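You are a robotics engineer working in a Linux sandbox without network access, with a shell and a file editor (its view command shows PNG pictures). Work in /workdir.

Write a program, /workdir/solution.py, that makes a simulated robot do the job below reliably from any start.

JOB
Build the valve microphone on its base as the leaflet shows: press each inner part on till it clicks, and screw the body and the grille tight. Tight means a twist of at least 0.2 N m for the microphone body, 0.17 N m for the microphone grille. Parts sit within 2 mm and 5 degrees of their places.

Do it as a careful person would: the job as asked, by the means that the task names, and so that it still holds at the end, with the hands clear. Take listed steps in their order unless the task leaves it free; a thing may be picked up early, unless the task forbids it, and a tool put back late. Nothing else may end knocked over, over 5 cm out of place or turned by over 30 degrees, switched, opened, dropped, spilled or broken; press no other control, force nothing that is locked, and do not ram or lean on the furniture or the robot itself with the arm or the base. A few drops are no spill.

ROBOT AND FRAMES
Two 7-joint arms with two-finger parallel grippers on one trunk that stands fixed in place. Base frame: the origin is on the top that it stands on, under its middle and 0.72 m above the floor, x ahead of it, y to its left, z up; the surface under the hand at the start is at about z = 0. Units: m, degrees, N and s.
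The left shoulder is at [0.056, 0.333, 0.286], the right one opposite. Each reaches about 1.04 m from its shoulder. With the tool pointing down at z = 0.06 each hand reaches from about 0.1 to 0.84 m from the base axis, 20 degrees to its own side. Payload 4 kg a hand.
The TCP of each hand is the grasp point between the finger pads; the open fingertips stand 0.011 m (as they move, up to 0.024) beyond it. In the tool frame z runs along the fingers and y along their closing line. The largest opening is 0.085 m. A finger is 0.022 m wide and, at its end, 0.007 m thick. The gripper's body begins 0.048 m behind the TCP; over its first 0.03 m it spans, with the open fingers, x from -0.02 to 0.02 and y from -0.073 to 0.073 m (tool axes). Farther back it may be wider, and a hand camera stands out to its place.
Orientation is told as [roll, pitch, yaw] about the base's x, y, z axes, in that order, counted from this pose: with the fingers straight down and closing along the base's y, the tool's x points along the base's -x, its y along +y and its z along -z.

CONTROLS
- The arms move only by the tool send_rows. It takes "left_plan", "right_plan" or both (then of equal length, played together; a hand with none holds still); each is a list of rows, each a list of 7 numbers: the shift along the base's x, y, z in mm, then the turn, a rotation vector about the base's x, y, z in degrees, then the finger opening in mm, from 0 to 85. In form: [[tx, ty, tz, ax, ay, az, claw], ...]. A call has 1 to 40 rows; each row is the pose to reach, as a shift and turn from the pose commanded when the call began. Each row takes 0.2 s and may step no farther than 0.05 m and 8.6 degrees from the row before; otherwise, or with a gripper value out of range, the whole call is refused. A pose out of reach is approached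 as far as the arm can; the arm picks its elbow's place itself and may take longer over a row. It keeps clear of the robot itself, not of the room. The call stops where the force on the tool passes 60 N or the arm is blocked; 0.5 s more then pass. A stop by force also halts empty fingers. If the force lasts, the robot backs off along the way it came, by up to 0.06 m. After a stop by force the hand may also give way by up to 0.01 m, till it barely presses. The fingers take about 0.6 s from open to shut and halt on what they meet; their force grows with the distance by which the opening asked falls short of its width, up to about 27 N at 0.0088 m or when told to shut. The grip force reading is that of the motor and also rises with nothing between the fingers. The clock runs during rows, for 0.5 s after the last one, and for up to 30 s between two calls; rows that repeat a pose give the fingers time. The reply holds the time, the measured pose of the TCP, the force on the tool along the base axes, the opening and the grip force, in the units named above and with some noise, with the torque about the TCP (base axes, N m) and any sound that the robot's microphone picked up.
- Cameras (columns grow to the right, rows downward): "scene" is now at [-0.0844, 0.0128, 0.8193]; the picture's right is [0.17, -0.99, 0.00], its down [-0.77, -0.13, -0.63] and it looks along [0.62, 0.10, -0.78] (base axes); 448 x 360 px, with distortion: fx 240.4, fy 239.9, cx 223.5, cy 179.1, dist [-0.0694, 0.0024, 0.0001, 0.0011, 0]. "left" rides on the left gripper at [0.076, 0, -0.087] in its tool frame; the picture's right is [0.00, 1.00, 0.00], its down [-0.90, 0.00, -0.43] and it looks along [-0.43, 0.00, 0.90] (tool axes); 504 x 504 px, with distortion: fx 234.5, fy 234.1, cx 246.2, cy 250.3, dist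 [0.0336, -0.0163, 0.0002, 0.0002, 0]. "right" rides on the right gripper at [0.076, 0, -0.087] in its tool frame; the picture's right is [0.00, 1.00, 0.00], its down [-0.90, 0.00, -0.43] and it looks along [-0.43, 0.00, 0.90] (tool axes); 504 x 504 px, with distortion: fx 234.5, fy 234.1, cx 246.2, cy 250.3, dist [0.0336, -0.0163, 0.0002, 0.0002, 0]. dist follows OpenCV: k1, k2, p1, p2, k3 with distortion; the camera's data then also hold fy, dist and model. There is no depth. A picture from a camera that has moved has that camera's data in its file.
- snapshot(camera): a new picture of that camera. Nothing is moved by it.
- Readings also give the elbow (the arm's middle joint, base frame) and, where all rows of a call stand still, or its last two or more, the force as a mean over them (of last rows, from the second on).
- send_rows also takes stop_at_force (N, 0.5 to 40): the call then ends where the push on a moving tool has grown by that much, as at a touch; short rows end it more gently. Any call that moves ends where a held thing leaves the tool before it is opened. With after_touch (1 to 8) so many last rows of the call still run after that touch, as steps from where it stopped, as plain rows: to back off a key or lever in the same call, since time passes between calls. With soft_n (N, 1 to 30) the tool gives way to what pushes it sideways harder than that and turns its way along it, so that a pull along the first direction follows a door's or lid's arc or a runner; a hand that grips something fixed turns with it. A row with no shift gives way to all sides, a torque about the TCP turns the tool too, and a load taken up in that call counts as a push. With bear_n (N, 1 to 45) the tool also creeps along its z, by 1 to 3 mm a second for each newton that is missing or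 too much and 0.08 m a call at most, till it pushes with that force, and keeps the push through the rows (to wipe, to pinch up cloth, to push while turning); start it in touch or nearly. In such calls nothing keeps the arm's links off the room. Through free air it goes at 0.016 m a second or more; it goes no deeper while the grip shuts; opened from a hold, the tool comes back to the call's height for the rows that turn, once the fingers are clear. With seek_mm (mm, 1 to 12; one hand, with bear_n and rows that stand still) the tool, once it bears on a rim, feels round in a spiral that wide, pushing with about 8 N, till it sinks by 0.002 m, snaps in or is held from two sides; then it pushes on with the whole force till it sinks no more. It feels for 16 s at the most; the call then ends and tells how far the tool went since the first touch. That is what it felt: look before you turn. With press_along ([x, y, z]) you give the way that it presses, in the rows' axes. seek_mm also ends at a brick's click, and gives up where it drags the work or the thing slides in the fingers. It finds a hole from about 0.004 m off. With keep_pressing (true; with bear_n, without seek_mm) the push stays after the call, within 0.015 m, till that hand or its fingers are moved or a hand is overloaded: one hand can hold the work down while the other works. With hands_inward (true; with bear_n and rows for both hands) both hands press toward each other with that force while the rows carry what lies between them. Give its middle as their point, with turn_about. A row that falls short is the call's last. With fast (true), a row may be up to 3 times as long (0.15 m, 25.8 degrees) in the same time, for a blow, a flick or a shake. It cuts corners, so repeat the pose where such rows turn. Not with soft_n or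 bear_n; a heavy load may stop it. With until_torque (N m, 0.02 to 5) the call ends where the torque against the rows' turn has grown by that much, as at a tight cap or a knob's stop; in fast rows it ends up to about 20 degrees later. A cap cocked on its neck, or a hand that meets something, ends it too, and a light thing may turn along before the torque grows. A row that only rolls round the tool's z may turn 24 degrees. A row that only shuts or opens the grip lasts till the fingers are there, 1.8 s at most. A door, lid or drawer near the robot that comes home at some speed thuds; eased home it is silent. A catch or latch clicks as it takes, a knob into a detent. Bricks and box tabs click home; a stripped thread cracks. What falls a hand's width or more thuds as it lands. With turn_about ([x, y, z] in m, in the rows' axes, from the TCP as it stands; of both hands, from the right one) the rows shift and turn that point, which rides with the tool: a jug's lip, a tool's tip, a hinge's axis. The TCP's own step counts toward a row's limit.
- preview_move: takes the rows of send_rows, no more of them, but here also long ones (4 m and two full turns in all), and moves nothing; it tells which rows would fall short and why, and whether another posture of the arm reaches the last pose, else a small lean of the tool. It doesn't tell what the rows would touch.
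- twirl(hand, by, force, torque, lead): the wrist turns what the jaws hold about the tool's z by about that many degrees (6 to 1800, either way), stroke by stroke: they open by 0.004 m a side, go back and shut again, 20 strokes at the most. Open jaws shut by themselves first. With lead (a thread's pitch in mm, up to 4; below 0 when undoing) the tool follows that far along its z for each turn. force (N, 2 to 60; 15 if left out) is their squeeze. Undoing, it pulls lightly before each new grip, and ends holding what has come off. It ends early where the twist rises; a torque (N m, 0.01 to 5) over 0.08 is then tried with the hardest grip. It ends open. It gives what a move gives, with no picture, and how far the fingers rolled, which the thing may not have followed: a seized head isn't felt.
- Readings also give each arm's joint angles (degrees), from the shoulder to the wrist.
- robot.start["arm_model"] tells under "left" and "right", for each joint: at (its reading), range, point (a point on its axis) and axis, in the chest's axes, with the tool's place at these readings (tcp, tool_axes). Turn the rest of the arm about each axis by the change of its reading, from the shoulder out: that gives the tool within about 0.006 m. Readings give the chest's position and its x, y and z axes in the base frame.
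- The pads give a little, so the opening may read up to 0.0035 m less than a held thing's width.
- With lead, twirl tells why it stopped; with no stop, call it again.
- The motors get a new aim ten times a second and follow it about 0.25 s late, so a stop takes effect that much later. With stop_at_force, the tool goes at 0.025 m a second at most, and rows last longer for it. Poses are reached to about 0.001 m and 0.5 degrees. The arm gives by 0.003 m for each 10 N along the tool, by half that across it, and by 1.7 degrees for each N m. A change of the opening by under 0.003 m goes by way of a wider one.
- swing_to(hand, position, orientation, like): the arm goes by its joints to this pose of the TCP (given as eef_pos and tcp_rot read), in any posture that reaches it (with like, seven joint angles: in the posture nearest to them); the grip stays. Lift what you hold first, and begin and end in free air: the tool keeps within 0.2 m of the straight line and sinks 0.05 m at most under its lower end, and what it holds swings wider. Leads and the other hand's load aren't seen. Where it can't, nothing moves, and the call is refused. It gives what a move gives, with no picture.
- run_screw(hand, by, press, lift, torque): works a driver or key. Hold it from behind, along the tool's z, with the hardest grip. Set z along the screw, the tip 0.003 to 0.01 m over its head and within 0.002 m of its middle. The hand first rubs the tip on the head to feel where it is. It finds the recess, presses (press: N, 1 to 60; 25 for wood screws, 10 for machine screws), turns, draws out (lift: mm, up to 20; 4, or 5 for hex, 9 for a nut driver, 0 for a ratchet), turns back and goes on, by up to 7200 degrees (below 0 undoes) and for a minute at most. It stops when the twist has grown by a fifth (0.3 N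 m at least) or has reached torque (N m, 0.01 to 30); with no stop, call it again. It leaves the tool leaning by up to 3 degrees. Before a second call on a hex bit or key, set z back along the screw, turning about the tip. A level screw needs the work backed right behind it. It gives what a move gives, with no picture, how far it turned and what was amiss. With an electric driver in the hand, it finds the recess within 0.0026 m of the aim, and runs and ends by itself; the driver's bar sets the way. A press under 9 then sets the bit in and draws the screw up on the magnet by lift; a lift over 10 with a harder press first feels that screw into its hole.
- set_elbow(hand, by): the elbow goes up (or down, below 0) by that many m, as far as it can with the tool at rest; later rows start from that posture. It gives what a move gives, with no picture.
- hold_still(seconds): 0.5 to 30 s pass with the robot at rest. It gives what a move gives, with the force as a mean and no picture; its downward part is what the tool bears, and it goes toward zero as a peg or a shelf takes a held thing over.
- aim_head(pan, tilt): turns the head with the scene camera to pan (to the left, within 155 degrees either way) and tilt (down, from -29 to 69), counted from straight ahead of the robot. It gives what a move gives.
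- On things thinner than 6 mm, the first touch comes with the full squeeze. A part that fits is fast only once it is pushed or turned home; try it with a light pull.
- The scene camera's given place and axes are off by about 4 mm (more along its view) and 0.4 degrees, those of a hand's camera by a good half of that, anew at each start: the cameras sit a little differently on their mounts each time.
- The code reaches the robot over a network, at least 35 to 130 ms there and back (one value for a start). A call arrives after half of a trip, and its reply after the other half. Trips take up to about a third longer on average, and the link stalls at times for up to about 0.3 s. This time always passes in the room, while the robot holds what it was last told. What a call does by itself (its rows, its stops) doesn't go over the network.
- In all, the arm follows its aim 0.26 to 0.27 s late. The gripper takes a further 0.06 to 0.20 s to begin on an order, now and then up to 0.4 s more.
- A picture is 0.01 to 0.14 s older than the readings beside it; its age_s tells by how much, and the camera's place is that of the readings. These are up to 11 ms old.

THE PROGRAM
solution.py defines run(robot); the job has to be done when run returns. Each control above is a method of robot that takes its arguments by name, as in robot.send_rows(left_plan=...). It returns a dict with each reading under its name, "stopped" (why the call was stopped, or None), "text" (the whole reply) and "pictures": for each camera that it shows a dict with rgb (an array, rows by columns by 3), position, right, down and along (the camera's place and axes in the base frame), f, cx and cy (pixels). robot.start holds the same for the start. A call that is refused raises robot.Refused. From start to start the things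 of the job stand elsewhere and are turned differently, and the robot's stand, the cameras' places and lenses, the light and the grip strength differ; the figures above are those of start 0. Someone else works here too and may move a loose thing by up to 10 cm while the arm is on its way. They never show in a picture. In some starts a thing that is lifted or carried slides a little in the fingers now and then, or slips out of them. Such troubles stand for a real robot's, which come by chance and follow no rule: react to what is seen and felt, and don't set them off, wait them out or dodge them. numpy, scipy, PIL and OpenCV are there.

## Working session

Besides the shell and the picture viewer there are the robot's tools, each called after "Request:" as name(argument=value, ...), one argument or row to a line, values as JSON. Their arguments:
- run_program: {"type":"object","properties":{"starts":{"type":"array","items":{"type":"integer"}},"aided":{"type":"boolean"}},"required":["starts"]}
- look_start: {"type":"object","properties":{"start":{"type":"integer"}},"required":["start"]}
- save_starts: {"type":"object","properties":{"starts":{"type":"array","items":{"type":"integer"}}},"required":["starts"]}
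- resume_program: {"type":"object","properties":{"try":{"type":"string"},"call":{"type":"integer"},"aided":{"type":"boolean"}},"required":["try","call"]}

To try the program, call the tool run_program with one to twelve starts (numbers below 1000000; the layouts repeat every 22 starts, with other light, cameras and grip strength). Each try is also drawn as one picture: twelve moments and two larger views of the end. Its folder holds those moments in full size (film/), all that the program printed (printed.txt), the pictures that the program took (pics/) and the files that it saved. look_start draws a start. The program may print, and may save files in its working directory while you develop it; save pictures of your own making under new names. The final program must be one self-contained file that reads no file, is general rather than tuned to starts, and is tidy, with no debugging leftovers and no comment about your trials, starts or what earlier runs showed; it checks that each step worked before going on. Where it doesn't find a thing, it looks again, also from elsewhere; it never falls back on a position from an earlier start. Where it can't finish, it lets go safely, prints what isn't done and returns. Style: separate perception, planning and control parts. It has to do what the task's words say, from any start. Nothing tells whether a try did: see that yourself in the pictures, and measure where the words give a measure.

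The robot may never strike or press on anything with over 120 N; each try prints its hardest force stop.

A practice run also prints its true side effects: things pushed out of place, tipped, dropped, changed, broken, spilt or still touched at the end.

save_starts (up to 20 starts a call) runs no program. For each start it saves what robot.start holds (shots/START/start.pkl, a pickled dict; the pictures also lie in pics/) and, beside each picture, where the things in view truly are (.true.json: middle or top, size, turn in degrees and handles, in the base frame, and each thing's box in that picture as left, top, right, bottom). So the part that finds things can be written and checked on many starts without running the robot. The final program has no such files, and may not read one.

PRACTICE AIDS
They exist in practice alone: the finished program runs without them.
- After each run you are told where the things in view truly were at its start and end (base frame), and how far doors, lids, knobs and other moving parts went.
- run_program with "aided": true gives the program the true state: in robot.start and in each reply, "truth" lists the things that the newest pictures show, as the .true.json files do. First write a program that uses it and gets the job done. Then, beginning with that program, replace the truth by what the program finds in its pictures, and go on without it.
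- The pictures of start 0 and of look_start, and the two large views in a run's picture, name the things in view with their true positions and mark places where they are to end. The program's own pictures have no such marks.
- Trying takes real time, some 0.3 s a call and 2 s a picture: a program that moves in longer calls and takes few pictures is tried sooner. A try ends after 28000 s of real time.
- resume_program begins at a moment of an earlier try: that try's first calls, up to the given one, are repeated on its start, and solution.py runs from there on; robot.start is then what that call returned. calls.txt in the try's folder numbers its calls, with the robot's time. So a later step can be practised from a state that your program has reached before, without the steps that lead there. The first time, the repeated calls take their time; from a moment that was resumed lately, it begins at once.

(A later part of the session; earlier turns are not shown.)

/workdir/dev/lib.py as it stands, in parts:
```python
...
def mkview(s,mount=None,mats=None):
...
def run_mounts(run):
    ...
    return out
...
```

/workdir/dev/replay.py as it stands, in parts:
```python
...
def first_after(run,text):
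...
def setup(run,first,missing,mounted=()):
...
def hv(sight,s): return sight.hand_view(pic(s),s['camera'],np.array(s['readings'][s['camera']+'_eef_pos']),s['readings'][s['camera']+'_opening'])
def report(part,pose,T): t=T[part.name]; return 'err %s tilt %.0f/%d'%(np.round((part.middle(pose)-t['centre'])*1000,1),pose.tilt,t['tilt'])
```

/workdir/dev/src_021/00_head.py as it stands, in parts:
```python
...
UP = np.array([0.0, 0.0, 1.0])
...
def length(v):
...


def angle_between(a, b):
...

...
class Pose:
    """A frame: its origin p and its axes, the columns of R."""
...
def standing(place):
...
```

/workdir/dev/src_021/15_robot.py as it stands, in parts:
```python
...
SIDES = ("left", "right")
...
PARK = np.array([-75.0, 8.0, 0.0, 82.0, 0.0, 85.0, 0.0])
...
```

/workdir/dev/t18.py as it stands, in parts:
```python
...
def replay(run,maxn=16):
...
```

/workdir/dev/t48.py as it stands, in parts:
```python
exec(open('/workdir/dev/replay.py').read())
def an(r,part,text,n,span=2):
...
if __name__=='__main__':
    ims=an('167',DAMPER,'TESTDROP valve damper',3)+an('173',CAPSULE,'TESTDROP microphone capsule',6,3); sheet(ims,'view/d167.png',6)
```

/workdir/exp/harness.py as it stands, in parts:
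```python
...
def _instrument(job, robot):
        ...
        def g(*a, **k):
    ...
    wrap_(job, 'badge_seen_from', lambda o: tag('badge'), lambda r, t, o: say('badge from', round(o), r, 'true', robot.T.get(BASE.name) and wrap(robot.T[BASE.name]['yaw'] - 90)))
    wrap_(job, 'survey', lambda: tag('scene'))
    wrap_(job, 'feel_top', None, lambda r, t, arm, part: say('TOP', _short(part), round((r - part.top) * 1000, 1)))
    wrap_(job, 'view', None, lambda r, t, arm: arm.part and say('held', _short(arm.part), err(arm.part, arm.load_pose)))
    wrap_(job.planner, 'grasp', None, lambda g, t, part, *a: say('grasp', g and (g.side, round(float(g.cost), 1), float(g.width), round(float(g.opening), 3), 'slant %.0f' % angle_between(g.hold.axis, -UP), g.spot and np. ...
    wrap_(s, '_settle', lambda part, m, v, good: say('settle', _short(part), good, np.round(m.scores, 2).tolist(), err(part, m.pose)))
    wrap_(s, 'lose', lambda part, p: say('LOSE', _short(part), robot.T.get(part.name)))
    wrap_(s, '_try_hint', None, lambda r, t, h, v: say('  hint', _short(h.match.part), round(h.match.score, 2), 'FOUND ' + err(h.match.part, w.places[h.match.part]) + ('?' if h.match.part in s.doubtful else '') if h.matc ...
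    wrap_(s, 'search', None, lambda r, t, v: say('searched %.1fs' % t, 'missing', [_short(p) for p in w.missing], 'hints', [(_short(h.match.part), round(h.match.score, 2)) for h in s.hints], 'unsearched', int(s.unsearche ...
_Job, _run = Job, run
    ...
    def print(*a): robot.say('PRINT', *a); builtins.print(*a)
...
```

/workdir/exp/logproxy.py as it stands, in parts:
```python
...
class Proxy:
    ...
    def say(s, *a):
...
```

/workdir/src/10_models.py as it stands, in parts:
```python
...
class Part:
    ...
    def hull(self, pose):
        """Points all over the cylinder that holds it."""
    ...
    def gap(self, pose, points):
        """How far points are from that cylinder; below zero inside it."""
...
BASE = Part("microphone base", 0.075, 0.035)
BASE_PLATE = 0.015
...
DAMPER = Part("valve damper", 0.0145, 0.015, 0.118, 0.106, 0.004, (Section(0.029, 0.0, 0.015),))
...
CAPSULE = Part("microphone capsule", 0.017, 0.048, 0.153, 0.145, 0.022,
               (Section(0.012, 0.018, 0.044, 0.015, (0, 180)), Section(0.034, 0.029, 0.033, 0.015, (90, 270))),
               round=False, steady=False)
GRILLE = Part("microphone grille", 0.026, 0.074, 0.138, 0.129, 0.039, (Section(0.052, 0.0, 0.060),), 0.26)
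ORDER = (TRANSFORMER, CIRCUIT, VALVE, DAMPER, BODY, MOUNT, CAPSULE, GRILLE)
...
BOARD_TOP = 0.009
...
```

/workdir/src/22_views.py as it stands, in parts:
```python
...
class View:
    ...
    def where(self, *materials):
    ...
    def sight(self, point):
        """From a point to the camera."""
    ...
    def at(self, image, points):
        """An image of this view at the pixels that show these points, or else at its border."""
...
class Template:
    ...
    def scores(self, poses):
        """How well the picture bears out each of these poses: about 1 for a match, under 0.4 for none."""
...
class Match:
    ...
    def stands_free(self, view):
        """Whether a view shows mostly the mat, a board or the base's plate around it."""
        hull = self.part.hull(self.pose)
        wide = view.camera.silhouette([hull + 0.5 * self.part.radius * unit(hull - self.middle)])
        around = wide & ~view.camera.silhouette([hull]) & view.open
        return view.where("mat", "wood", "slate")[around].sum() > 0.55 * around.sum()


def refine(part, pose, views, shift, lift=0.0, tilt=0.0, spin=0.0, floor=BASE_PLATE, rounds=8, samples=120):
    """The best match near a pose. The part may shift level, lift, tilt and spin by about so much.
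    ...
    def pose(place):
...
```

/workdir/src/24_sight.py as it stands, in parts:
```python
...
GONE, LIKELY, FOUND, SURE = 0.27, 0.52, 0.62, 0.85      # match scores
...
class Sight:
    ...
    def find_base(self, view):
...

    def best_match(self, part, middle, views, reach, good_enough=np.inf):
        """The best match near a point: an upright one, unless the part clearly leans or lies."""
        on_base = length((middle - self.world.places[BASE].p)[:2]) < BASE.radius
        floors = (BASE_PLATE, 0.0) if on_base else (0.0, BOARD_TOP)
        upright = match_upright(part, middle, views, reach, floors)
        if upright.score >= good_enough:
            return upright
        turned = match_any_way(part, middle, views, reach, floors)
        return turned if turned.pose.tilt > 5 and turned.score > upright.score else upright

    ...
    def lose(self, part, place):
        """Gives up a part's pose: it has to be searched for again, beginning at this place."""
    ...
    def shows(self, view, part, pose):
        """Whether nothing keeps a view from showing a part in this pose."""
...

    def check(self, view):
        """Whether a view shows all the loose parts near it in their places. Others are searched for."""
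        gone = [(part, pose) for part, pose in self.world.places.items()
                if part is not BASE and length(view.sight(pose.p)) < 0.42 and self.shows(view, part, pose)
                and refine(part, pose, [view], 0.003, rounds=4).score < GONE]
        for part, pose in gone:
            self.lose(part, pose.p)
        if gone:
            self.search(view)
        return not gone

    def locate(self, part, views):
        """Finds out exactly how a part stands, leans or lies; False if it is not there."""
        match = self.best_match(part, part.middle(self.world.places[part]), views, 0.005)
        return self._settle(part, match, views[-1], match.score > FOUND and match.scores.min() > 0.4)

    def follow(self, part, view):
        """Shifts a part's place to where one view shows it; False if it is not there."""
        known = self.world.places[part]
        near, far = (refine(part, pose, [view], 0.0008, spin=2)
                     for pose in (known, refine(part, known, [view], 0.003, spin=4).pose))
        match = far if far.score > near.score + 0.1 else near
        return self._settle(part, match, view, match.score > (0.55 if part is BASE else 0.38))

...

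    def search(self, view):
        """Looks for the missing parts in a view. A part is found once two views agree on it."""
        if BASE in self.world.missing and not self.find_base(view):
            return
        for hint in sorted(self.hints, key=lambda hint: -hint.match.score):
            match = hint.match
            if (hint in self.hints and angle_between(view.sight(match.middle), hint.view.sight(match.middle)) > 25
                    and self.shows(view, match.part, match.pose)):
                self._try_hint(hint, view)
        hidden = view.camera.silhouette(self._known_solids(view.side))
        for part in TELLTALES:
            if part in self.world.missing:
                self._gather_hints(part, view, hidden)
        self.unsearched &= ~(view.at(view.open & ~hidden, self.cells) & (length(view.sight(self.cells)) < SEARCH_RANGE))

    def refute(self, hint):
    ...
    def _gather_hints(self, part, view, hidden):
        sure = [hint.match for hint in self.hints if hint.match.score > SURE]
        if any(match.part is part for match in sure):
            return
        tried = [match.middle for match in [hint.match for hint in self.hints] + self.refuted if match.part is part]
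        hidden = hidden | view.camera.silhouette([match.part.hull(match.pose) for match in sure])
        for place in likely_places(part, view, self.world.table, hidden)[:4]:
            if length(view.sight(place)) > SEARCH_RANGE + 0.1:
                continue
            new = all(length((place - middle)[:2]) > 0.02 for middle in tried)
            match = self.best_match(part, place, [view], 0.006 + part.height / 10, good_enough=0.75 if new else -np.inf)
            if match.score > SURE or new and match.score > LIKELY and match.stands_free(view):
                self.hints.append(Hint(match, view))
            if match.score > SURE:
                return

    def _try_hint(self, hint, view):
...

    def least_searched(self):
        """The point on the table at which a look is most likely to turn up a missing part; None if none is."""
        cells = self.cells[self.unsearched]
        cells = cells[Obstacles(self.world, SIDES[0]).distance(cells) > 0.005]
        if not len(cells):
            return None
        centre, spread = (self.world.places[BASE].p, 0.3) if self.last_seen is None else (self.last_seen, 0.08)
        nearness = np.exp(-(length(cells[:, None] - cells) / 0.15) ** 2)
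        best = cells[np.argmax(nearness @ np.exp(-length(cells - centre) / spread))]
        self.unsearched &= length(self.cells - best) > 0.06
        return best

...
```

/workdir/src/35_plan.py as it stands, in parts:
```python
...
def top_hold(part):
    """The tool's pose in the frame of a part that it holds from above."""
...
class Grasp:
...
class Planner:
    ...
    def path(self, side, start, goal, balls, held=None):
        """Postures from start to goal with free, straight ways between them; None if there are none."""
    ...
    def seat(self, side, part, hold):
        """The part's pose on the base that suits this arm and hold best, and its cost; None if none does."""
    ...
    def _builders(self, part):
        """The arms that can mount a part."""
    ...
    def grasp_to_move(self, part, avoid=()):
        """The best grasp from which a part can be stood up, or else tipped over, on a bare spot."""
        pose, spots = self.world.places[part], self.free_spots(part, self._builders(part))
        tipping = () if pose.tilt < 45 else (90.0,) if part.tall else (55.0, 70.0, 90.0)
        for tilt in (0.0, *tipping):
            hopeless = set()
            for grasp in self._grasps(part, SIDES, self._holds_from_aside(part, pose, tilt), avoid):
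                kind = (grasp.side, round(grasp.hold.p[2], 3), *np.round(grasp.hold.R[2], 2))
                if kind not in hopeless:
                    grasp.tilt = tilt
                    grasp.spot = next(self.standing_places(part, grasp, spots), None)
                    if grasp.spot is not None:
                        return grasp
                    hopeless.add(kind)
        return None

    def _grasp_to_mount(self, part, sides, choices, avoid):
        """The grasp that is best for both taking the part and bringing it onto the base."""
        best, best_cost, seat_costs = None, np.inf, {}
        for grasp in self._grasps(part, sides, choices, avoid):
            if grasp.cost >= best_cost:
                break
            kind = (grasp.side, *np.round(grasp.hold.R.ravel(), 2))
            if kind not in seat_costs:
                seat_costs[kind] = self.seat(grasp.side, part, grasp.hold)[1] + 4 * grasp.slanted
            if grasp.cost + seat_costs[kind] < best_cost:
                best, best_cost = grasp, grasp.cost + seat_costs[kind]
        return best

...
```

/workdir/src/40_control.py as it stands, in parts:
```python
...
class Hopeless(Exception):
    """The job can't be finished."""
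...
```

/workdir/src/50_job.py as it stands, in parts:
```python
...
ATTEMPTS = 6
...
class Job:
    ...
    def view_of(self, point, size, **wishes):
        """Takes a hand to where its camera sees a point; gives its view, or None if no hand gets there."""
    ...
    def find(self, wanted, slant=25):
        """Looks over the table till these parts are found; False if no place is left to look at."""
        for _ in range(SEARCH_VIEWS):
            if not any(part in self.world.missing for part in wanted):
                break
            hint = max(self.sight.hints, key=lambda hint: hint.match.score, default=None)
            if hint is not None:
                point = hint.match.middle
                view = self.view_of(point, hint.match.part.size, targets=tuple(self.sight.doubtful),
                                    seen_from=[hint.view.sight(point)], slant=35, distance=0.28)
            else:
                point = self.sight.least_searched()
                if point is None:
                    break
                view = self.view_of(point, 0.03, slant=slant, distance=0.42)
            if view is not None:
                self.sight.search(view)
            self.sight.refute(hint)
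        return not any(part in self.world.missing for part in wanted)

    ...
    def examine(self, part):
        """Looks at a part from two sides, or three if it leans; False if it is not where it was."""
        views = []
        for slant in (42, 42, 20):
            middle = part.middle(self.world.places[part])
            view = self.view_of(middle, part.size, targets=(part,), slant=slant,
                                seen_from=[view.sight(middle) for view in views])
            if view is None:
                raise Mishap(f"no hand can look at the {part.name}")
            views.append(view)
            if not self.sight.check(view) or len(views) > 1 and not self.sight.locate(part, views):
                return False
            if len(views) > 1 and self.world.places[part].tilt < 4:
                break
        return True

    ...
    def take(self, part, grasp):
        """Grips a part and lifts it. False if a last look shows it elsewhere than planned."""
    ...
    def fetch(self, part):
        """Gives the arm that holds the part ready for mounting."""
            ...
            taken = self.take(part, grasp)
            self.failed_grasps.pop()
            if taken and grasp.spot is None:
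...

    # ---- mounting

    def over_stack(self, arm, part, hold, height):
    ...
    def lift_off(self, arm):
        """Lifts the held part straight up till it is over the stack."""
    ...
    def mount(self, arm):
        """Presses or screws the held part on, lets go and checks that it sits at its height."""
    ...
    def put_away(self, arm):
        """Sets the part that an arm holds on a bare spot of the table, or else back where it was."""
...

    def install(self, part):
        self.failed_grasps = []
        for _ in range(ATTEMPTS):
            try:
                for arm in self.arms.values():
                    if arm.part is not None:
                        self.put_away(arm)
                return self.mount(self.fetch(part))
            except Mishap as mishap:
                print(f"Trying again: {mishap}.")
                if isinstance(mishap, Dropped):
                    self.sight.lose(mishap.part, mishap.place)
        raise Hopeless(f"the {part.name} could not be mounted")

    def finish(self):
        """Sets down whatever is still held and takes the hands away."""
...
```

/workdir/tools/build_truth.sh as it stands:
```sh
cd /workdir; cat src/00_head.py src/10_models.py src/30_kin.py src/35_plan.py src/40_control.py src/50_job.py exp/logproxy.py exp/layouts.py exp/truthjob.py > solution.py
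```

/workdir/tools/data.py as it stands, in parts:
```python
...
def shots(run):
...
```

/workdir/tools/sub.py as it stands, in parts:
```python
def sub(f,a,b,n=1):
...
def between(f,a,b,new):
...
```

```bash
cd /workdir && sed -n '533,541p;566,574p' runs/022_start171/log.txt | cut -c1-250; for r in 168 172; do L=$(grep -n "met something" runs/022_start$r/log.txt | head -1 | cut -d: -f1); sed -n "$((L-16)),$((L+1))p" runs/022_start$r/log.txt | cut -c1-250; done; grep -n -A4 "TESTDROP capsule mount" runs/022_start166/log.txt | cut -c1-250
```

```text
405 t=913.2  r 7x[0.6,4.3,-22.8,0.0,0.0,0.0,65.0] {'stop_at_force': 3.0} p=[0.1447,0.2271,0.0451] r=[0.3,10.8,-90.0] F=[-1.0,0.5,-0.1] M=[0.0,0.0,0.01] o=0.0652 q=[80,45,-2,93,-1,31,10] 
406 t=914.8  r 5x[-0.2,2.9,-13.4,0.0,0.0,0.0,65.0] {'stop_at_force': 3.0} p=[0.1447,0.2298,0.032] r=[0.3,10.8,-90.0] F=[-0.5,0.4,0.2] M=[0.0,0.01,0.02] o=0.0652 q=[80,46,-2,93,-1,30,10] 
407 t=916.4  r 3x[0.0,0.0,0.0,0.0,0.0,0.0,31.0]  p=[0.1446,0.2306,0.032] r=[0.3,10.8,-90.0] F=[0.9,0.5,-1.0] M=[-0.01,0.0,0.0] o=0.0404 q=[80,47,-2,93,-1,30,10] 
408 t=917.7  r 4x[0.0,0.0,30.0,0.0,0.0,0.0,31.0]  p=[0.1447,0.2299,0.0622] r=[0.3,10.8,-90.0] F=[0.4,0.3,0.0] M=[-0.01,0.07,0.03] o=0.04 q=[80,44,-2,92,-1,34,10] 
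409 t=920.3 swing_to r   p=[0.3739,0.217,0.2412] r=[0.2,30.0,-125.7] F=[0.0,0.8,-0.2] M=[-0.02,0.0,-0.02] o=0.04 q=[62,28,0,90,8,33,-14] 
410 t=922.3 swing_to r   p=[0.3877,0.237,0.0574] r=[0.2,29.9,-125.6] F=[0.3,-0.3,-0.3] M=[0.01,0.0,-0.03] o=0.04 q=[62,47,0,95,22,9,-28] 
411 t=923.3  r 2x[0.5,0.4,-15.7,0.2,0.1,-0.0,31.0]  p=[0.3888,0.2377,0.0421] r=[-0.1,30.1,-125.8] F=[-0.4,-0.3,-0.2] M=[0.0,0.03,-0.03] o=0.029 q=[62,49,1,95,22,7,-29] 
412 t=924.8  r 3x[0.0,0.0,0.0,0.0,0.0,0.0,65.0]  p=[0.3889,0.2377,0.0422] r=[-0.1,30.1,-125.8] F=[-0.1,-0.1,0.2] M=[-0.02,-0.01,0.01] o=0.0651 q=[62,49,1,95,22,7,-29] 
# PRINT Trying again: the capsule mount slipped out of the fingers.
430 snapshot left pre capsule mount
# settle mount True [1.04] err=[-0.7, -0.2, -0.5] tilt 0/0
431 t=963.7  l 5x[0.9,-0.2,-13.8,0.0,0.0,0.0,43.0] {'stop_at_force': 3.0} p=[0.3772,0.2232,0.0434] r=[0.2,-0.1,120.1] F=[-0.4,-0.2,0.7] M=[0.0,-0.04,0.02] o=0.0429 q=[17,32,-1,127,2,22,40] 
432 t=964.9  l 3x[-0.4,-0.2,-6.1,0.0,0.0,0.0,43.0] {'stop_at_force': 3.0} p=[0.3773,0.2231,0.0371] r=[0.2,-0.1,120.1] F=[-0.5,0.2,-0.7] M=[0.02,0.01,0.04] o=0.0429 q=[17,32,-1,127,2,21,40] 
433 t=966.5  l 3x[0.0,0.0,0.0,0.0,0.0,0.0,9.0]  p=[0.3773,0.2231,0.0371] r=[0.2,-0.1,120.1] F=[0.1,0.4,0.8] M=[0.02,0.01,-0.02] o=0.0187 q=[17,32,-1,127,2,21,40] 
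434 t=967.8  l 4x[0.0,0.0,30.0,0.0,0.0,0.0,9.0]  p=[0.377,0.223,0.0668] r=[0.2,-0.1,120.1] F=[-0.1,0.4,-0.3] M=[0.01,-0.02,-0.04] o=0.0187 q=[17,28,-2,126,2,27,40] 
435 t=970.3 swing_to l   p=[0.4791,0.2156,0.1886] r=[0.1,0.2,139.6] F=[0.5,-0.7,-0.5] M=[-0.01,-0.01,-0.03] o=0.0094 q=[15,24,0,99,0,57,25] ['stopped (left hand): the held thing left the tool']
436 t=971.8  l 3x[0.0,0.0,0.0,0.0,0.0,0.0,43.0]  p=[0.4788,0.2155,0.1874] r=[0.1,0.2,139.6] F=[-0.3,0.4,0.0] M=[0.01,0.01,-0.04] o=0.0431 q=[15,24,0,100,0,56,25] 
# PRINT Trying again: the capsule mount slipped out of the fingers.
252 snapshot left look round circuit board
# settle board True [1.09, 1.1, 1.03] err=[-0.3, -0.5, 1.9] tilt 176/180
# grasp ('left', 15.5, 0.041, 0.053, 'slant 100', [0.72, 0.34, 0.01], 55.0) 0.2s
253 t=705.8 swing_to l   p=[0.78,0.3296,0.1996] r=[-0.4,29.7,179.4] F=[-0.6,-0.8,0.4] M=[0.02,0.0,0.03] o=0.0851 q=[0,42,-1,73,1,36,0] 
254 t=709.4 swing_to l   p=[0.787,0.4789,0.1462] r=[-20.4,51.5,158.9] F=[0.2,-0.4,0.2] M=[0.0,0.0,0.0] o=0.0851 q=[-15,46,0,97,29,-19,-6] 
255 t=712.9 swing_to l   p=[0.6595,0.3965,0.1788] r=[13.7,77.8,169.9] F=[-0.3,0.5,0.4] M=[0.02,0.02,-0.02] o=0.0851 q=[-32,51,-2,120,57,-72,-10] 
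256 t=714.7 swing_to l   p=[0.6597,0.3956,0.0387] r=[15.8,77.9,172.0] F=[-1.1,-0.6,-0.1] M=[-0.02,0.0,0.05] o=0.0851 q=[-32,72,-2,112,55,-79,2] 
257 t=716.4  l 3x[0.0,0.0,0.0,0.0,0.0,0.0,53.0]  p=[0.6595,0.3959,0.0387] r=[15.7,77.8,171.8] F=[0.6,0.3,0.0] M=[-0.02,-0.02,0.01] o=0.053 q=[-32,72,-2,112,55,-79,2] 
258 snapshot left pre round circuit board
# settle board True [0.88] err=[-2.4, 0.9, 1.9] tilt 176/180
259 t=718.3  l 3x[37.1,-15.9,-8.6,0.2,-0.1,-0.1,53.0]  p=[0.6975,0.3805,0.0305] r=[13.6,77.8,169.6] F=[-0.2,0.4,-0.2] M=[0.0,-0.03,0.0] o=0.053 q=[-28,73,-3,107,51,-76,-1] 
260 snapshot left pre round circuit board
# settle board True [0.97] err=[-2.3, 1.1, 1.9] tilt 176/180
261 t=720.3  l 7x[18.8,-9.4,-4.9,0.0,0.0,0.0,53.0] {'stop_at_force': 3.0} p=[0.7013,0.3788,0.0277] r=[13.2,77.8,168.9] F=[0.5,1.5,0.0] M=[0.02,0.04,-0.1] o=0.053 q=[-28,74,-3,106,51,-75,-1] ['stopped in row 4 (left hand): the force on the tool change
262 t=721.5  l 10x[15.0,-7.7,-2.1,0.0,0.0,0.0,53.0] {'stop_at_force': 3.0} p=[0.7009,0.3785,0.0287] r=[12.8,77.9,168.5] F=[0.1,1.2,-0.1] M=[0.01,-0.01,-0.06] o=0.053 q=[-28,74,-3,106,52,-75,-1] ['stopped in row 3 (left hand): the force on the tool ch
263 t=722.8  l 3x[-43.5,19.1,10.3,-0.4,0.1,0.4,53.0]  p=[0.657,0.3972,0.0369] r=[15.1,77.9,171.2] F=[-0.5,0.0,-0.4] M=[-0.01,0.0,0.0] o=0.053 q=[-32,72,-2,113,55,-80,2] 
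# PRINT Trying again: the fingers met something on their way to the round circuit board.
264 t=730.3 swing_to l   p=[0.6523,0.3529,0.2271] r=[-53.1,-34.0,69.8] F=[-0.3,-0.7,-0.2] M=[0.02,-0.01,0.01] o=0.053 q=[-2,26,0,128,-1,-34,131] 
# settle board True [1.0, 1.06, 1.09] err=[-0.3, 0.5, 0.5] tilt 179/180
# grasp ('left', 12.2, 0.041, 0.065, 'slant 100', [0.6, 0.17, 0.01], 55.0) 0.2s
117 t=314.9 swing_to l   p=[0.8775,0.1437,0.1859] r=[13.5,50.2,-173.8] F=[0.1,0.6,0.4] M=[0.0,0.02,0.01] o=0.0847 q=[13,52,0,70,15,7,-28] 
118 t=319.1 swing_to l   p=[0.6937,0.1627,0.2642] r=[2.1,79.8,151.8] F=[0.4,-0.4,0.0] M=[0.01,-0.03,-0.04] o=0.0847 q=[1,39,-2,121,32,-62,-10] 
119 t=321.4 swing_to l   p=[0.6937,0.1622,0.0436] r=[4.6,79.8,154.1] F=[-0.9,-1.4,0.8] M=[-0.01,0.0,0.0] o=0.0847 q=[1,73,-1,113,29,-84,3] 
120 t=322.8  l 3x[0.0,0.0,0.0,0.0,0.0,0.0,65.0]  p=[0.6936,0.1622,0.0435] r=[4.6,79.8,154.2] F=[-0.8,-1.0,0.4] M=[0.0,-0.05,-0.02] o=0.0647 q=[1,73,-1,113,29,-84,3] 
121 snapshot left pre round circuit board
# settle board True [0.9] err=[-0.4, -0.4, 0.5] tilt 179/180
122 t=324.6  l 3x[37.7,-22.8,-7.5,0.2,-0.2,-0.1,65.0]  p=[0.7308,0.1396,0.0372] r=[0.0,79.6,149.5] F=[0.1,0.3,2.2] M=[0.09,0.13,-0.11] o=0.0647 q=[3,73,-2,105,26,-78,2] 
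123 snapshot left pre round circuit board
# settle board True [0.89] err=[-0.3, -0.6, 0.5] tilt 179/180
124 t=326.0  l 7x[18.9,-11.1,-5.0,0.0,0.0,0.0,65.0] {'stop_at_force': 3.0} p=[0.7311,0.1398,0.0373] r=[1.0,79.7,150.5] F=[0.0,0.3,0.2] M=[0.03,0.08,0.01] o=0.0647 q=[3,73,-2,105,27,-77,1] ['stopped in row 2 (left hand): the force on the tool changed 
125 t=327.1  l 13x[18.6,-11.3,-5.1,0.0,0.0,0.0,65.0] {'stop_at_force': 3.0} p=[0.732,0.1397,0.0371] r=[0.7,79.5,150.3] F=[-0.3,-0.3,-0.4] M=[-0.01,0.02,0.03] o=0.0647 q=[3,73,-2,105,26,-77,1] ['stopped in row 3 (left hand): the force on the tool chan
126 t=328.2  l 12x[17.7,-11.2,-4.9,0.0,0.0,0.0,65.0] {'stop_at_force': 3.0} p=[0.733,0.1388,0.0365] r=[0.5,79.3,150.2] F=[1.0,1.0,0.8] M=[-0.01,-0.02,0.0] o=0.0647 q=[3,73,-2,105,26,-77,1] ['stopped in row 3 (left hand): the force on the tool changed
127 t=329.3  l 12x[16.7,-10.3,-4.3,0.0,0.0,0.0,65.0] {'stop_at_force': 3.0} p=[0.7332,0.1385,0.0367] r=[0.4,79.4,150.1] F=[-0.2,-0.8,1.6] M=[0.06,0.09,0.0] o=0.0647 q=[3,73,-3,105,26,-77,1] ['stopped in row 3 (left hand): the force on the tool change
128 t=330.5  l 3x[-39.7,23.2,7.2,-0.6,-0.2,-0.1,65.0]  p=[0.6934,0.1624,0.0434] r=[4.3,80.1,153.6] F=[0.7,0.6,-0.6] M=[0.0,-0.01,0.01] o=0.0647 q=[0,73,-2,113,29,-84,4] 
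# PRINT Trying again: the fingers met something on their way to the round circuit board.
129 t=337.7 swing_to l   p=[0.6882,0.1368,0.2344] r=[-53.0,-33.7,50.5] F=[0.7,0.0,-0.2] M=[0.01,-0.01,0.0] o=0.0647 q=[19,30,3,116,2,-26,127] 
477:# TESTDROP capsule mount [0.286, -0.023, 0.215]
478-374 t=890.6  l 6x[-0.0,0.2,-7.8,0.2,0.0,0.0,29.0]  p=[0.2862,-0.0226,0.207] r=[-0.1,-0.3,120.0] F=[0.1,-0.1,-0.5] M=[-0.03,0.01,0.01] o=0.0292 q=[56,21,-2,100,1,59,2] 
479-375 t=892.4  l 4x[0.0,0.0,0.0,0.0,0.0,0.0,9.0]  p=[0.2861,-0.0224,0.2073] r=[-0.1,-0.3,120.0] F=[-0.1,-0.6,1.1] M=[-0.01,0.03,0.02] o=0.0079 q=[56,21,-2,100,1,59,2] 
480-376 t=894.0  l 3x[0.0,0.0,0.0,0.0,0.0,0.0,43.0]  p=[0.2862,-0.0225,0.2073] r=[-0.1,-0.3,120.0] F=[-0.3,-0.4,0.4] M=[-0.01,0.0,0.01] o=0.0431 q=[56,21,-2,100,1,59,2] 
481-# PRINT Trying again: the capsule mount slipped out of the fingers.
```

```bash
cd /workdir && cat > /tmp/e7.py <<'EOF'
exec(open('/workdir/tools/sub.py').read())
sub('35_plan.py','''        tipping = () if pose.tilt < 45 else (90.0,) if part.tall else (55.0, 70.0, 90.0)''','''        tipping = () if pose.tilt < 45 else (90.0,) if part.tall else (70.0, 90.0)''')
# plate
sub('22_views.py','''"""Whether a view shows mostly the mat, a board or the base's plate around it."""''','''"""Whether a view shows mostly the mat or a board around it."""''')
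sub('22_views.py','view.where("mat", "wood", "slate")[around]','view.where("mat", "wood")[around]')
sub('24_sight.py','''        on_base = length((middle - self.world.places[BASE].p)[:2]) < BASE.radius
        floors = (BASE_PLATE, 0.0) if on_base else (0.0, BOARD_TOP)
''','''        floors = (BASE_PLATE, 0.0) if self._near_base(middle) else (0.0, BOARD_TOP)
''')
sub('24_sight.py','''    def best_match(self''','''    def _near_base(self, point, margin=0.0):
        return length((point - self.world.places[BASE].p)[:2]) < BASE.radius + margin

    def best_match(self''')
sub('24_sight.py','''            if match.score > SURE or new and match.score > LIKELY and match.stands_free(view):
''','''            apart = match.stands_free(view) or self._near_base(match.middle, part.radius)
            if match.score > SURE or new and apart and match.score > LIKELY:
''')
# forced trial
between('24_sight.py','''    def search(self, view):''','''        hidden = view.camera''','''    def search(self, view, aimed_at=None):
        """Looks for the missing parts in a view, which may be aimed at a hint.

        A part is found once two views agree on it.
        """
        if BASE in self.world.missing and not self.find_base(view):
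            return
        for hint in sorted(self.hints, key=lambda hint: -hint.match.score):
            match = hint.match
            fresh = angle_between(view.sight(match.middle), hint.view.sight(match.middle)) > 25
            if hint in self.hints and (hint is aimed_at or fresh and self.shows(view, match.part, match.pose)):
                self._try_hint(hint, view)
''')
sub('50_job.py','''            if view is not None:
                self.sight.search(view)
            self.sight.refute(hint)''','''            if view is None:
                self.sight.refute(hint)
            elif self.sight.check(view):
                self.sight.search(view, hint)''')
sub('24_sight.py','rounds=4).score < GONE]','rounds=4).scores[0] < GONE]')
sub('24_sight.py','match.score > (0.55 if part is BASE else 0.38))','match.scores[0] > (0.55 if part is BASE else 0.38))')
# seat
sub('24_sight.py','''    def least_searched(self):''','''    def find_in_seat(self, part, view):
        """Whether a view shows a part that has fallen into its seat on the stack."""
        poses = [standing(self.world.places[BASE].p + z * UP) for z in np.linspace(part.seat, part.entry, 5)]
        match = max((refine(part, pose, [view], 0.0008) for pose in poses), key=lambda match: match.scores[0])
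        if match.scores[0] > FOUND:
            self.world.places[part] = match.pose
        return part in self.world.places

    def least_searched(self):''')
sub('35_plan.py','''    def _grasp_to_mount(self''','''    def grasp_in_seat(self, part):
        """The grasp of a round part that sits on the stack."""
        side, hold = self._builders(part)[0], top_hold(part)
        hold = Pose(np.zeros(3), self.seat(side, part, hold)[0].R) @ hold
        return Grasp(side, self.world.places[part], hold, part.grip_width, part.grip_width + 0.02, 0.0)

    def _grasp_to_mount(self''')
sub('50_job.py','''    # ---- mounting
''','''    def fetch_from_seat(self, part):
        """Gives the arm that has lifted a part out of its seat; None if it has not fallen in there."""
        middle = part.middle(standing(self.world.places[BASE].p + part.seat * UP))
        view = self.view_of(middle, part.size, targets=(BASE,))
        if view is None or not self.sight.find_in_seat(part, view):
            return None
        grasp = self.planner.grasp_in_seat(part)
        if not self.take(part, grasp):
            return None
        self.lift_off(self.arms[grasp.side])
        return self.arms[grasp.side]

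    # ---- mounting
''')
between('50_job.py','''    def install(self, part):''','''        raise Hopeless(f"the {part.name} could not be m''','''    def install(self, part):
        self.failed_grasps, slipped = [], False
        for _ in range(ATTEMPTS):
            try:
                for arm in self.arms.values():
                    if arm.part is not None:
                        self.put_away(arm)
                arm = self.fetch_from_seat(part) if slipped and part.round and part in self.world.missing else None
                return self.mount(arm or self.fetch(part))
            except Mishap as mishap:
                print(f"Trying again: {mishap}.")
                slipped = isinstance(mishap, Dropped)
                if slipped:
                    self.sight.lose(mishap.part, mishap.place)
''')
sub('/workdir/exp/harness.py','lambda r, t, v: say(\'searched','lambda r, t, v, *a: say(\'searched')
EOF
python3 /tmp/e7.py; grep -n "def refute" -A5 src/24_sight.py
cat > dev/t49.py <<'EOF'
exec(open('/workdir/dev/lib.py').read())
import collections
# scores of the next part in its seat: where it is absent, and where it is there
res=collections.defaultdict(list)
for run in sorted(glob.glob('runs/022_*')+glob.glob('runs/021_*')):
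    if not os.path.exists(run+'/shots.pkl'): continue
    M=run_mounts(run); L=open(run+'/log.txt').read().split('\n'); stage={}; k=-1
    for l in L:
        if l.startswith('# ======'): k+=1
        elif l[:1].isdigit(): stage[int(l.split()[0])]=k
    cnt=collections.Counter()
    for s in shots(run):
        k=stage.get(s['call'],-1)
        if k<0 or s['camera']=='scene' or s['tag']=='base' or BASE.name not in s['all_truth']: continue
        b=np.array(s['all_truth'][BASE.name]['centre'])*[1,1,0]; d=np.array(s['meta']['position'])-b-ORDER[k].seat*UP
        if length(d)>0.36 or not 22<angle_between(d,UP)<62 or cnt[k]>3: continue
        v=mkview(s,M[s['camera']])
        if not v.at(v.open,ORDER[k].hull(standing(b+ORDER[k].seat*UP))).all(): continue
        cnt[k]+=1
        for j,name in ((k,'absent'),(k-1,'there')):
            if j<0 or not ORDER[j].round: continue
            part=ORDER[j]; sc=max(refine(part,standing(b+z*UP),[v],0.0008).scores[0] for z in np.linspace(part.seat,part.entry,5))
            res[part.name,name].append(sc)
for k in sorted(res): print(k,np.sort(res[k]) if len(res[k])<14 else np.percentile(res[k],[0,5,10,25,50,75,90,95,100]))
EOF
python3 dev/t49.py
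```

```text
175:    def refute(self, hint):
176-        if hint in self.hints:
177-            self.hints.remove(hint)
178-            self.refuted.append(hint.match)
179-
180-    def _known_solids(self, side):
('capsule mount', 'absent') [0.11 0.12 0.12 0.18 1.02 1.08 1.08 1.13]
('capsule mount', 'there') [1.01 1.04 1.04 1.06]
('microphone body', 'there') [0.59 0.66 0.72 0.75 0.84 0.91 0.91 1.06]
('microphone grille', 'absent') [-0.04 -0.01  0.07]
('microphone valve', 'absent') [-0.17  0.01  0.07  0.07  0.15  0.27  0.28  0.36  0.44  0.44]
('microphone valve', 'there') [0.63 0.77 0.83 0.87 0.9  0.92 0.98 1.01 1.04]
('output transformer', 'absent') [-0.11 -0.03  0.01  0.04  0.05  0.06  0.07  0.08  0.09  0.09  0.2   0.2 ]
('output transformer', 'there') [0.59 0.62 0.73 0.77 0.79 0.82 0.82 0.82 0.84 0.87]
('round circuit board', 'absent') [-0.11  0.01  0.01  0.06  0.07  0.08  0.08  0.1   0.12  0.13]
('round circuit board', 'there') [1.01 1.04 1.05 1.06 1.06 1.06 1.08 1.1  1.1  1.11]
('valve damper', 'absent') [-0.12 -0.12 -0.12 -0.11 -0.09 -0.08 -0.03 -0.01  0.01]
```

```bash
cd /workdir && cat > /tmp/e8.py <<'EOF'
exec(open('/workdir/tools/sub.py').read())
sub('24_sight.py','if match.scores[0] > FOUND:','if match.scores[0] > LIKELY:')
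between('24_sight.py','''    def check(self, view):''','''    def locate(''','''    def _gone(self, view):
        """The loose parts near a view that it does not show in their places."""
        return [part for part, pose in self.world.places.items()
                if part is not BASE and length(view.sight(pose.p)) < 0.42 and self.shows(view, part, pose)
                and refine(part, pose, [view], 0.003, rounds=4).scores[0] < GONE]

    def check(self, view):
        """Whether a view shows all the loose parts near it in their places. Others are searched for."""
        if self._gone(view):
            self.search(view)
            return False
        return True

''')
sub('24_sight.py','''        if BASE in self.world.missing and not self.find_base(view):
            return
''','''        for part in self._gone(view):
            self.lose(part, self.world.places[part].p)
        if BASE in self.world.missing and not self.find_base(view):
            return
''')
sub('50_job.py','''            if view is None:
                self.sight.refute(hint)
            elif self.sight.check(view):
                self.sight.search(view, hint)''','''            if view is not None:
                self.sight.search(view, hint)
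            self.sight.refute(hint)''')
EOF
python3 /tmp/e8.py; cat > dev/t46.py <<'EOF'
exec(open('/workdir/dev/replay.py').read())
import multiprocessing as mp
def go(a):
    r,part,text,n=a; part=BYNAME[part]; run='runs/'+r; out=[]
    sight,S,T=setup(run,first_after(run,text),[part],ORDER[:n]); w=sight.world
    if '173' in r: w.places[GRILLE]=standing([0.792,0.098,0])
    for s in S[:25]:
        t0=time.time(); sight.search(hv(sight,s),sight.hints[0] if sight.hints and '173' in r else None)
        out.append(f"{r} {s['call']} {time.time()-t0:.0f}s "+str([(h.match.part.name.split()[-1],round(h.match.score,2),round(float(length(h.match.middle-T[h.match.part.name]['centre'])),3)) for h in sight.hints])+str([(p.name.split()[-1],p in sight.doubtful,report(p,w.places[p],T)) for p in w.loose if p in w.places and (p is part or p is GRILLE)]))
        if part in w.places:
            pl=Planner(w,lambda:{s:PARK for s in SIDES},sight.seen_free); g=pl.grasp(part); out.append(str(g and (g.side,g.cost,g.tilt,g.hold.tilt,g.spot and g.spot.p))); break
    return '\n'.join(out)
with mp.Pool(2) as P:
    for x in P.imap(go,[('022_start167',DAMPER.name,'TESTDROP valve damper',3),('022_start173',CAPSULE.name,'TESTDROP microphone capsule',6)]): print(x)
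EOF
python3 dev/t46.py
```

```text
022_start167 238 0s [][('grille', False, 'err [ 0.  0. -0.] tilt 0/0')]
022_start167 241 2s [('damper', 0.73, 0.001)][('grille', False, 'err [ 0.  0. -0.] tilt 0/0')]
022_start167 243 1s [('damper', 0.73, 0.001)][('grille', False, 'err [ 0.  0. -0.] tilt 0/0')]
022_start167 245 0s [('damper', 0.73, 0.001)][('grille', False, 'err [ 0.  0. -0.] tilt 0/0')]
022_start167 247 2s [][('damper', True, 'err [0.5 0.1 1.1] tilt 96/90'), ('grille', False, 'err [ 0.  0. -0.] tilt 0/0')]
('right', np.float64(5.336207557733935), 70.0, 80.00000000000001, array([0.28, 0.18, 0.01]))
022_start173 386 0s [][('grille', False, 'err [-12.   8.   0.] tilt 0/0')]
022_start173 388 2s [][('grille', False, 'err [-12.   8.   0.] tilt 0/0')]
022_start173 390 4s [('capsule', 0.77, 0.003)][('grille', False, 'err [-12.   8.   0.] tilt 0/0')]
022_start173 392 3s [][('grille', False, 'err [-12.   8.   0.] tilt 0/0')]
022_start173 394 0s [][('grille', False, 'err [-12.   8.   0.] tilt 0/0')]
022_start173 396 0s [][('grille', False, 'err [-12.   8.   0.] tilt 0/0')]
022_start173 398 1s [][('grille', False, 'err [-12.   8.   0.] tilt 0/0')]
022_start173 400 0s [][('grille', False, 'err [-12.   8.   0.] tilt 0/0')]
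022_start173 402 4s [][('grille', False, 'err [-12.   8.   0.] tilt 0/0')]
022_start173 404 0s [][('grille', False, 'err [-12.   8.   0.] tilt 0/0')]
022_start173 407 0s [][('grille', False, 'err [-12.   8.   0.] tilt 0/0')]
022_start173 412 5s [][('grille', False, 'err [-12.   8.   0.] tilt 0/0')]
022_start173 416 2s [][('grille', False, 'err [-12.   8.   0.] tilt 0/0')]
022_start173 420 0s [][('grille', False, 'err [-12.   8.   0.] tilt 0/0')]
022_start173 423 0s [][('grille', False, 'err [-12.   8.   0.] tilt 0/0')]
022_start173 425 0s [][('grille', False, 'err [-12.   8.   0.] tilt 0/0')]
022_start173 427 0s [][('grille', False, 'err [-12.   8.   0.] tilt 0/0')]
022_start173 430 2s [][('grille', False, 'err [-12.   8.   0.] tilt 0/0')]
022_start173 434 0s [][('grille', False, 'err [-12.   8.   0.] tilt 0/0')]
022_start173 436 0s [][('grille', False, 'err [-12.   8.   0.] tilt 0/0')]
022_start173 438 0s [][('grille', False, 'err [-12.   8.   0.] tilt 0/0')]
022_start173 443 0s [][('grille', False, 'err [-12.   8.   0.] tilt 0/0')]
022_start173 445 0s [][('grille', False, 'err [-12.   8.   0.] tilt 0/0')]
022_start173 447 0s [][('grille', False, 'err [-12.   8.   0.] tilt 0/0')]
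022_start173 449 4s [('capsule', 0.62, 0.014), ('capsule', 0.64, 0.207)][('grille', False, 'err [-12.   8.   0.] tilt 0/0')]
```

```bash
cd /workdir && cat > dev/t50.py <<'EOF'
exec(open('/workdir/dev/replay.py').read())
run='runs/022_start173'; sight,S,T=setup(run,first_after(run,'TESTDROP microphone capsule'),[CAPSULE],ORDER[:6]); w=sight.world
old=w.places[GRILLE]=standing([0.792,0.098,0]); print(T[GRILLE.name]); c=np.array([x for s in S for x in s['truth'] if x['name']==CAPSULE.name][0]['centre']); print(c,GRILLE.gap(old,c))
for s in S[:9]:
    v=hv(sight,s); m=refine(GRILLE,old,[v],0.003,rounds=4); m0=refine(GRILLE,old,[v],0.0008,rounds=4)
    print(s['call'],'d%.2f'%length(v.sight(old.p)),sight.shows(v,GRILLE,old),m.scores,length(m.pose.p-old.p)*1000,m0.scores)
V=[hv(sight,s) for s in S[2:4]]; m=sight.best_match(CAPSULE,c,V[::-1],0.006); print(m.score,m.scores,GRILLE.gap(old,m.middle),m.pose.tilt)
EOF
python3 dev/t50.py
```

```text
{'name': 'microphone grille', 'centre': [0.804, 0.09, 0.037], 'size': [0.052, 0.052, 0.074], 'yaw': -73.0, 'tilt': 0, 'foot_top_z': [0.0, 0.075]}
[0.81 0.13 0.01] 0.011696153649941535
386 d0.48 False [0.] 0.3277804099676328 [0.]
388 d0.51 False [0.] 0.3277804099676328 [0.]
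390 d0.48 True [0.83] 13.330025496816058 [0.48]
392 d0.25 False [0.68] 14.487387340696003 [0.27]
394 d0.47 True [0.82] 13.79639208979447 [0.43]
396 d0.63 False [0.] 0.3277804099676328 [0.]
398 d0.61 False [0.89] 14.41059365078333 [0.47]
400 d0.69 False [0.33] 1.12403565665168 [0.33]
402 d0.60 False [0.] 0.3277804099676328 [0.]
0.5866823994265676 [0.44 0.73] 0.010805390212626043 88.67715875697759
```

```bash
cd /workdir && ls && wc -l src/*.py && cat tools/build.sh && tools/build.sh dev && time python3 dev/smoke.py
```

```text
dev
exp
pics
runs
shots
solution.py
src
start0
tools
view
   136 src/00_head.py
   108 src/10_models.py
   161 src/15_robot.py
   162 src/20_looks.py
   391 src/22_views.py
   253 src/24_sight.py
   378 src/35_plan.py
   206 src/40_control.py
   419 src/50_job.py
  2214 total
#!/bin/bash
# build.sh dev [extra] | final
cd /workdir
if [ "$1" = final ]; then cat src/*.py > solution.py; else cat src/*.py exp/logproxy.py exp/harness.py $2 > solution.py; fi
python3 -c "import ast;ast.parse(open('solution.py').read())" && python3 -m pyflakes solution.py 2>/dev/null; wc -l solution.py
2293 solution.py
Giving up: the right camera could not be calibrated on the base.
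Not mounted: output transformer, round circuit board, microphone valve, valve damper, microphone body, capsule mount, microphone capsule, microphone grille.
# PRINT Giving up: the right camera could not be calibrated on the base.
# REFUSED swing_to mock
23 t=0.0  l 2x[0.0,0.0,0.0,-0.0,0.0,-0.0,85.0]  p=[np.float64(0.16348588172668282),np.float64(0.716214568470044),np.float64(0.3941825442670575)] r=[np
24 t=0.0 swing_to r   p=[0.6296365679221169,-0.3768796965959221,0.34925753650800084] r=[-3.100154739838,7.41190061201207,-145.54878933307663] F=[0.1,-
25 t=0.0 swing_to r   p=[0.25885066135130896,-0.6673533367304194,0.4385652600601828] r=[-14.90914479548283,6.036757901382613,106.66173645178196] F=[0.
26 t=0.0 swing_to r   p=[0.16348588172668282,-0.716214568470044,0.3941825442670575] r=[1.1715238960012688e-16,4.999999999999994,105.0] F=[0.1,-0.2,0.4
# PRINT Not mounted: output transformer, round circuit board, microphone valve, valve damper, microphone body, capsule mount, microphone capsule, micr
# cpu 6.6

real	0m5.642s
user	0m6.449s
sys	0m0.329s
```

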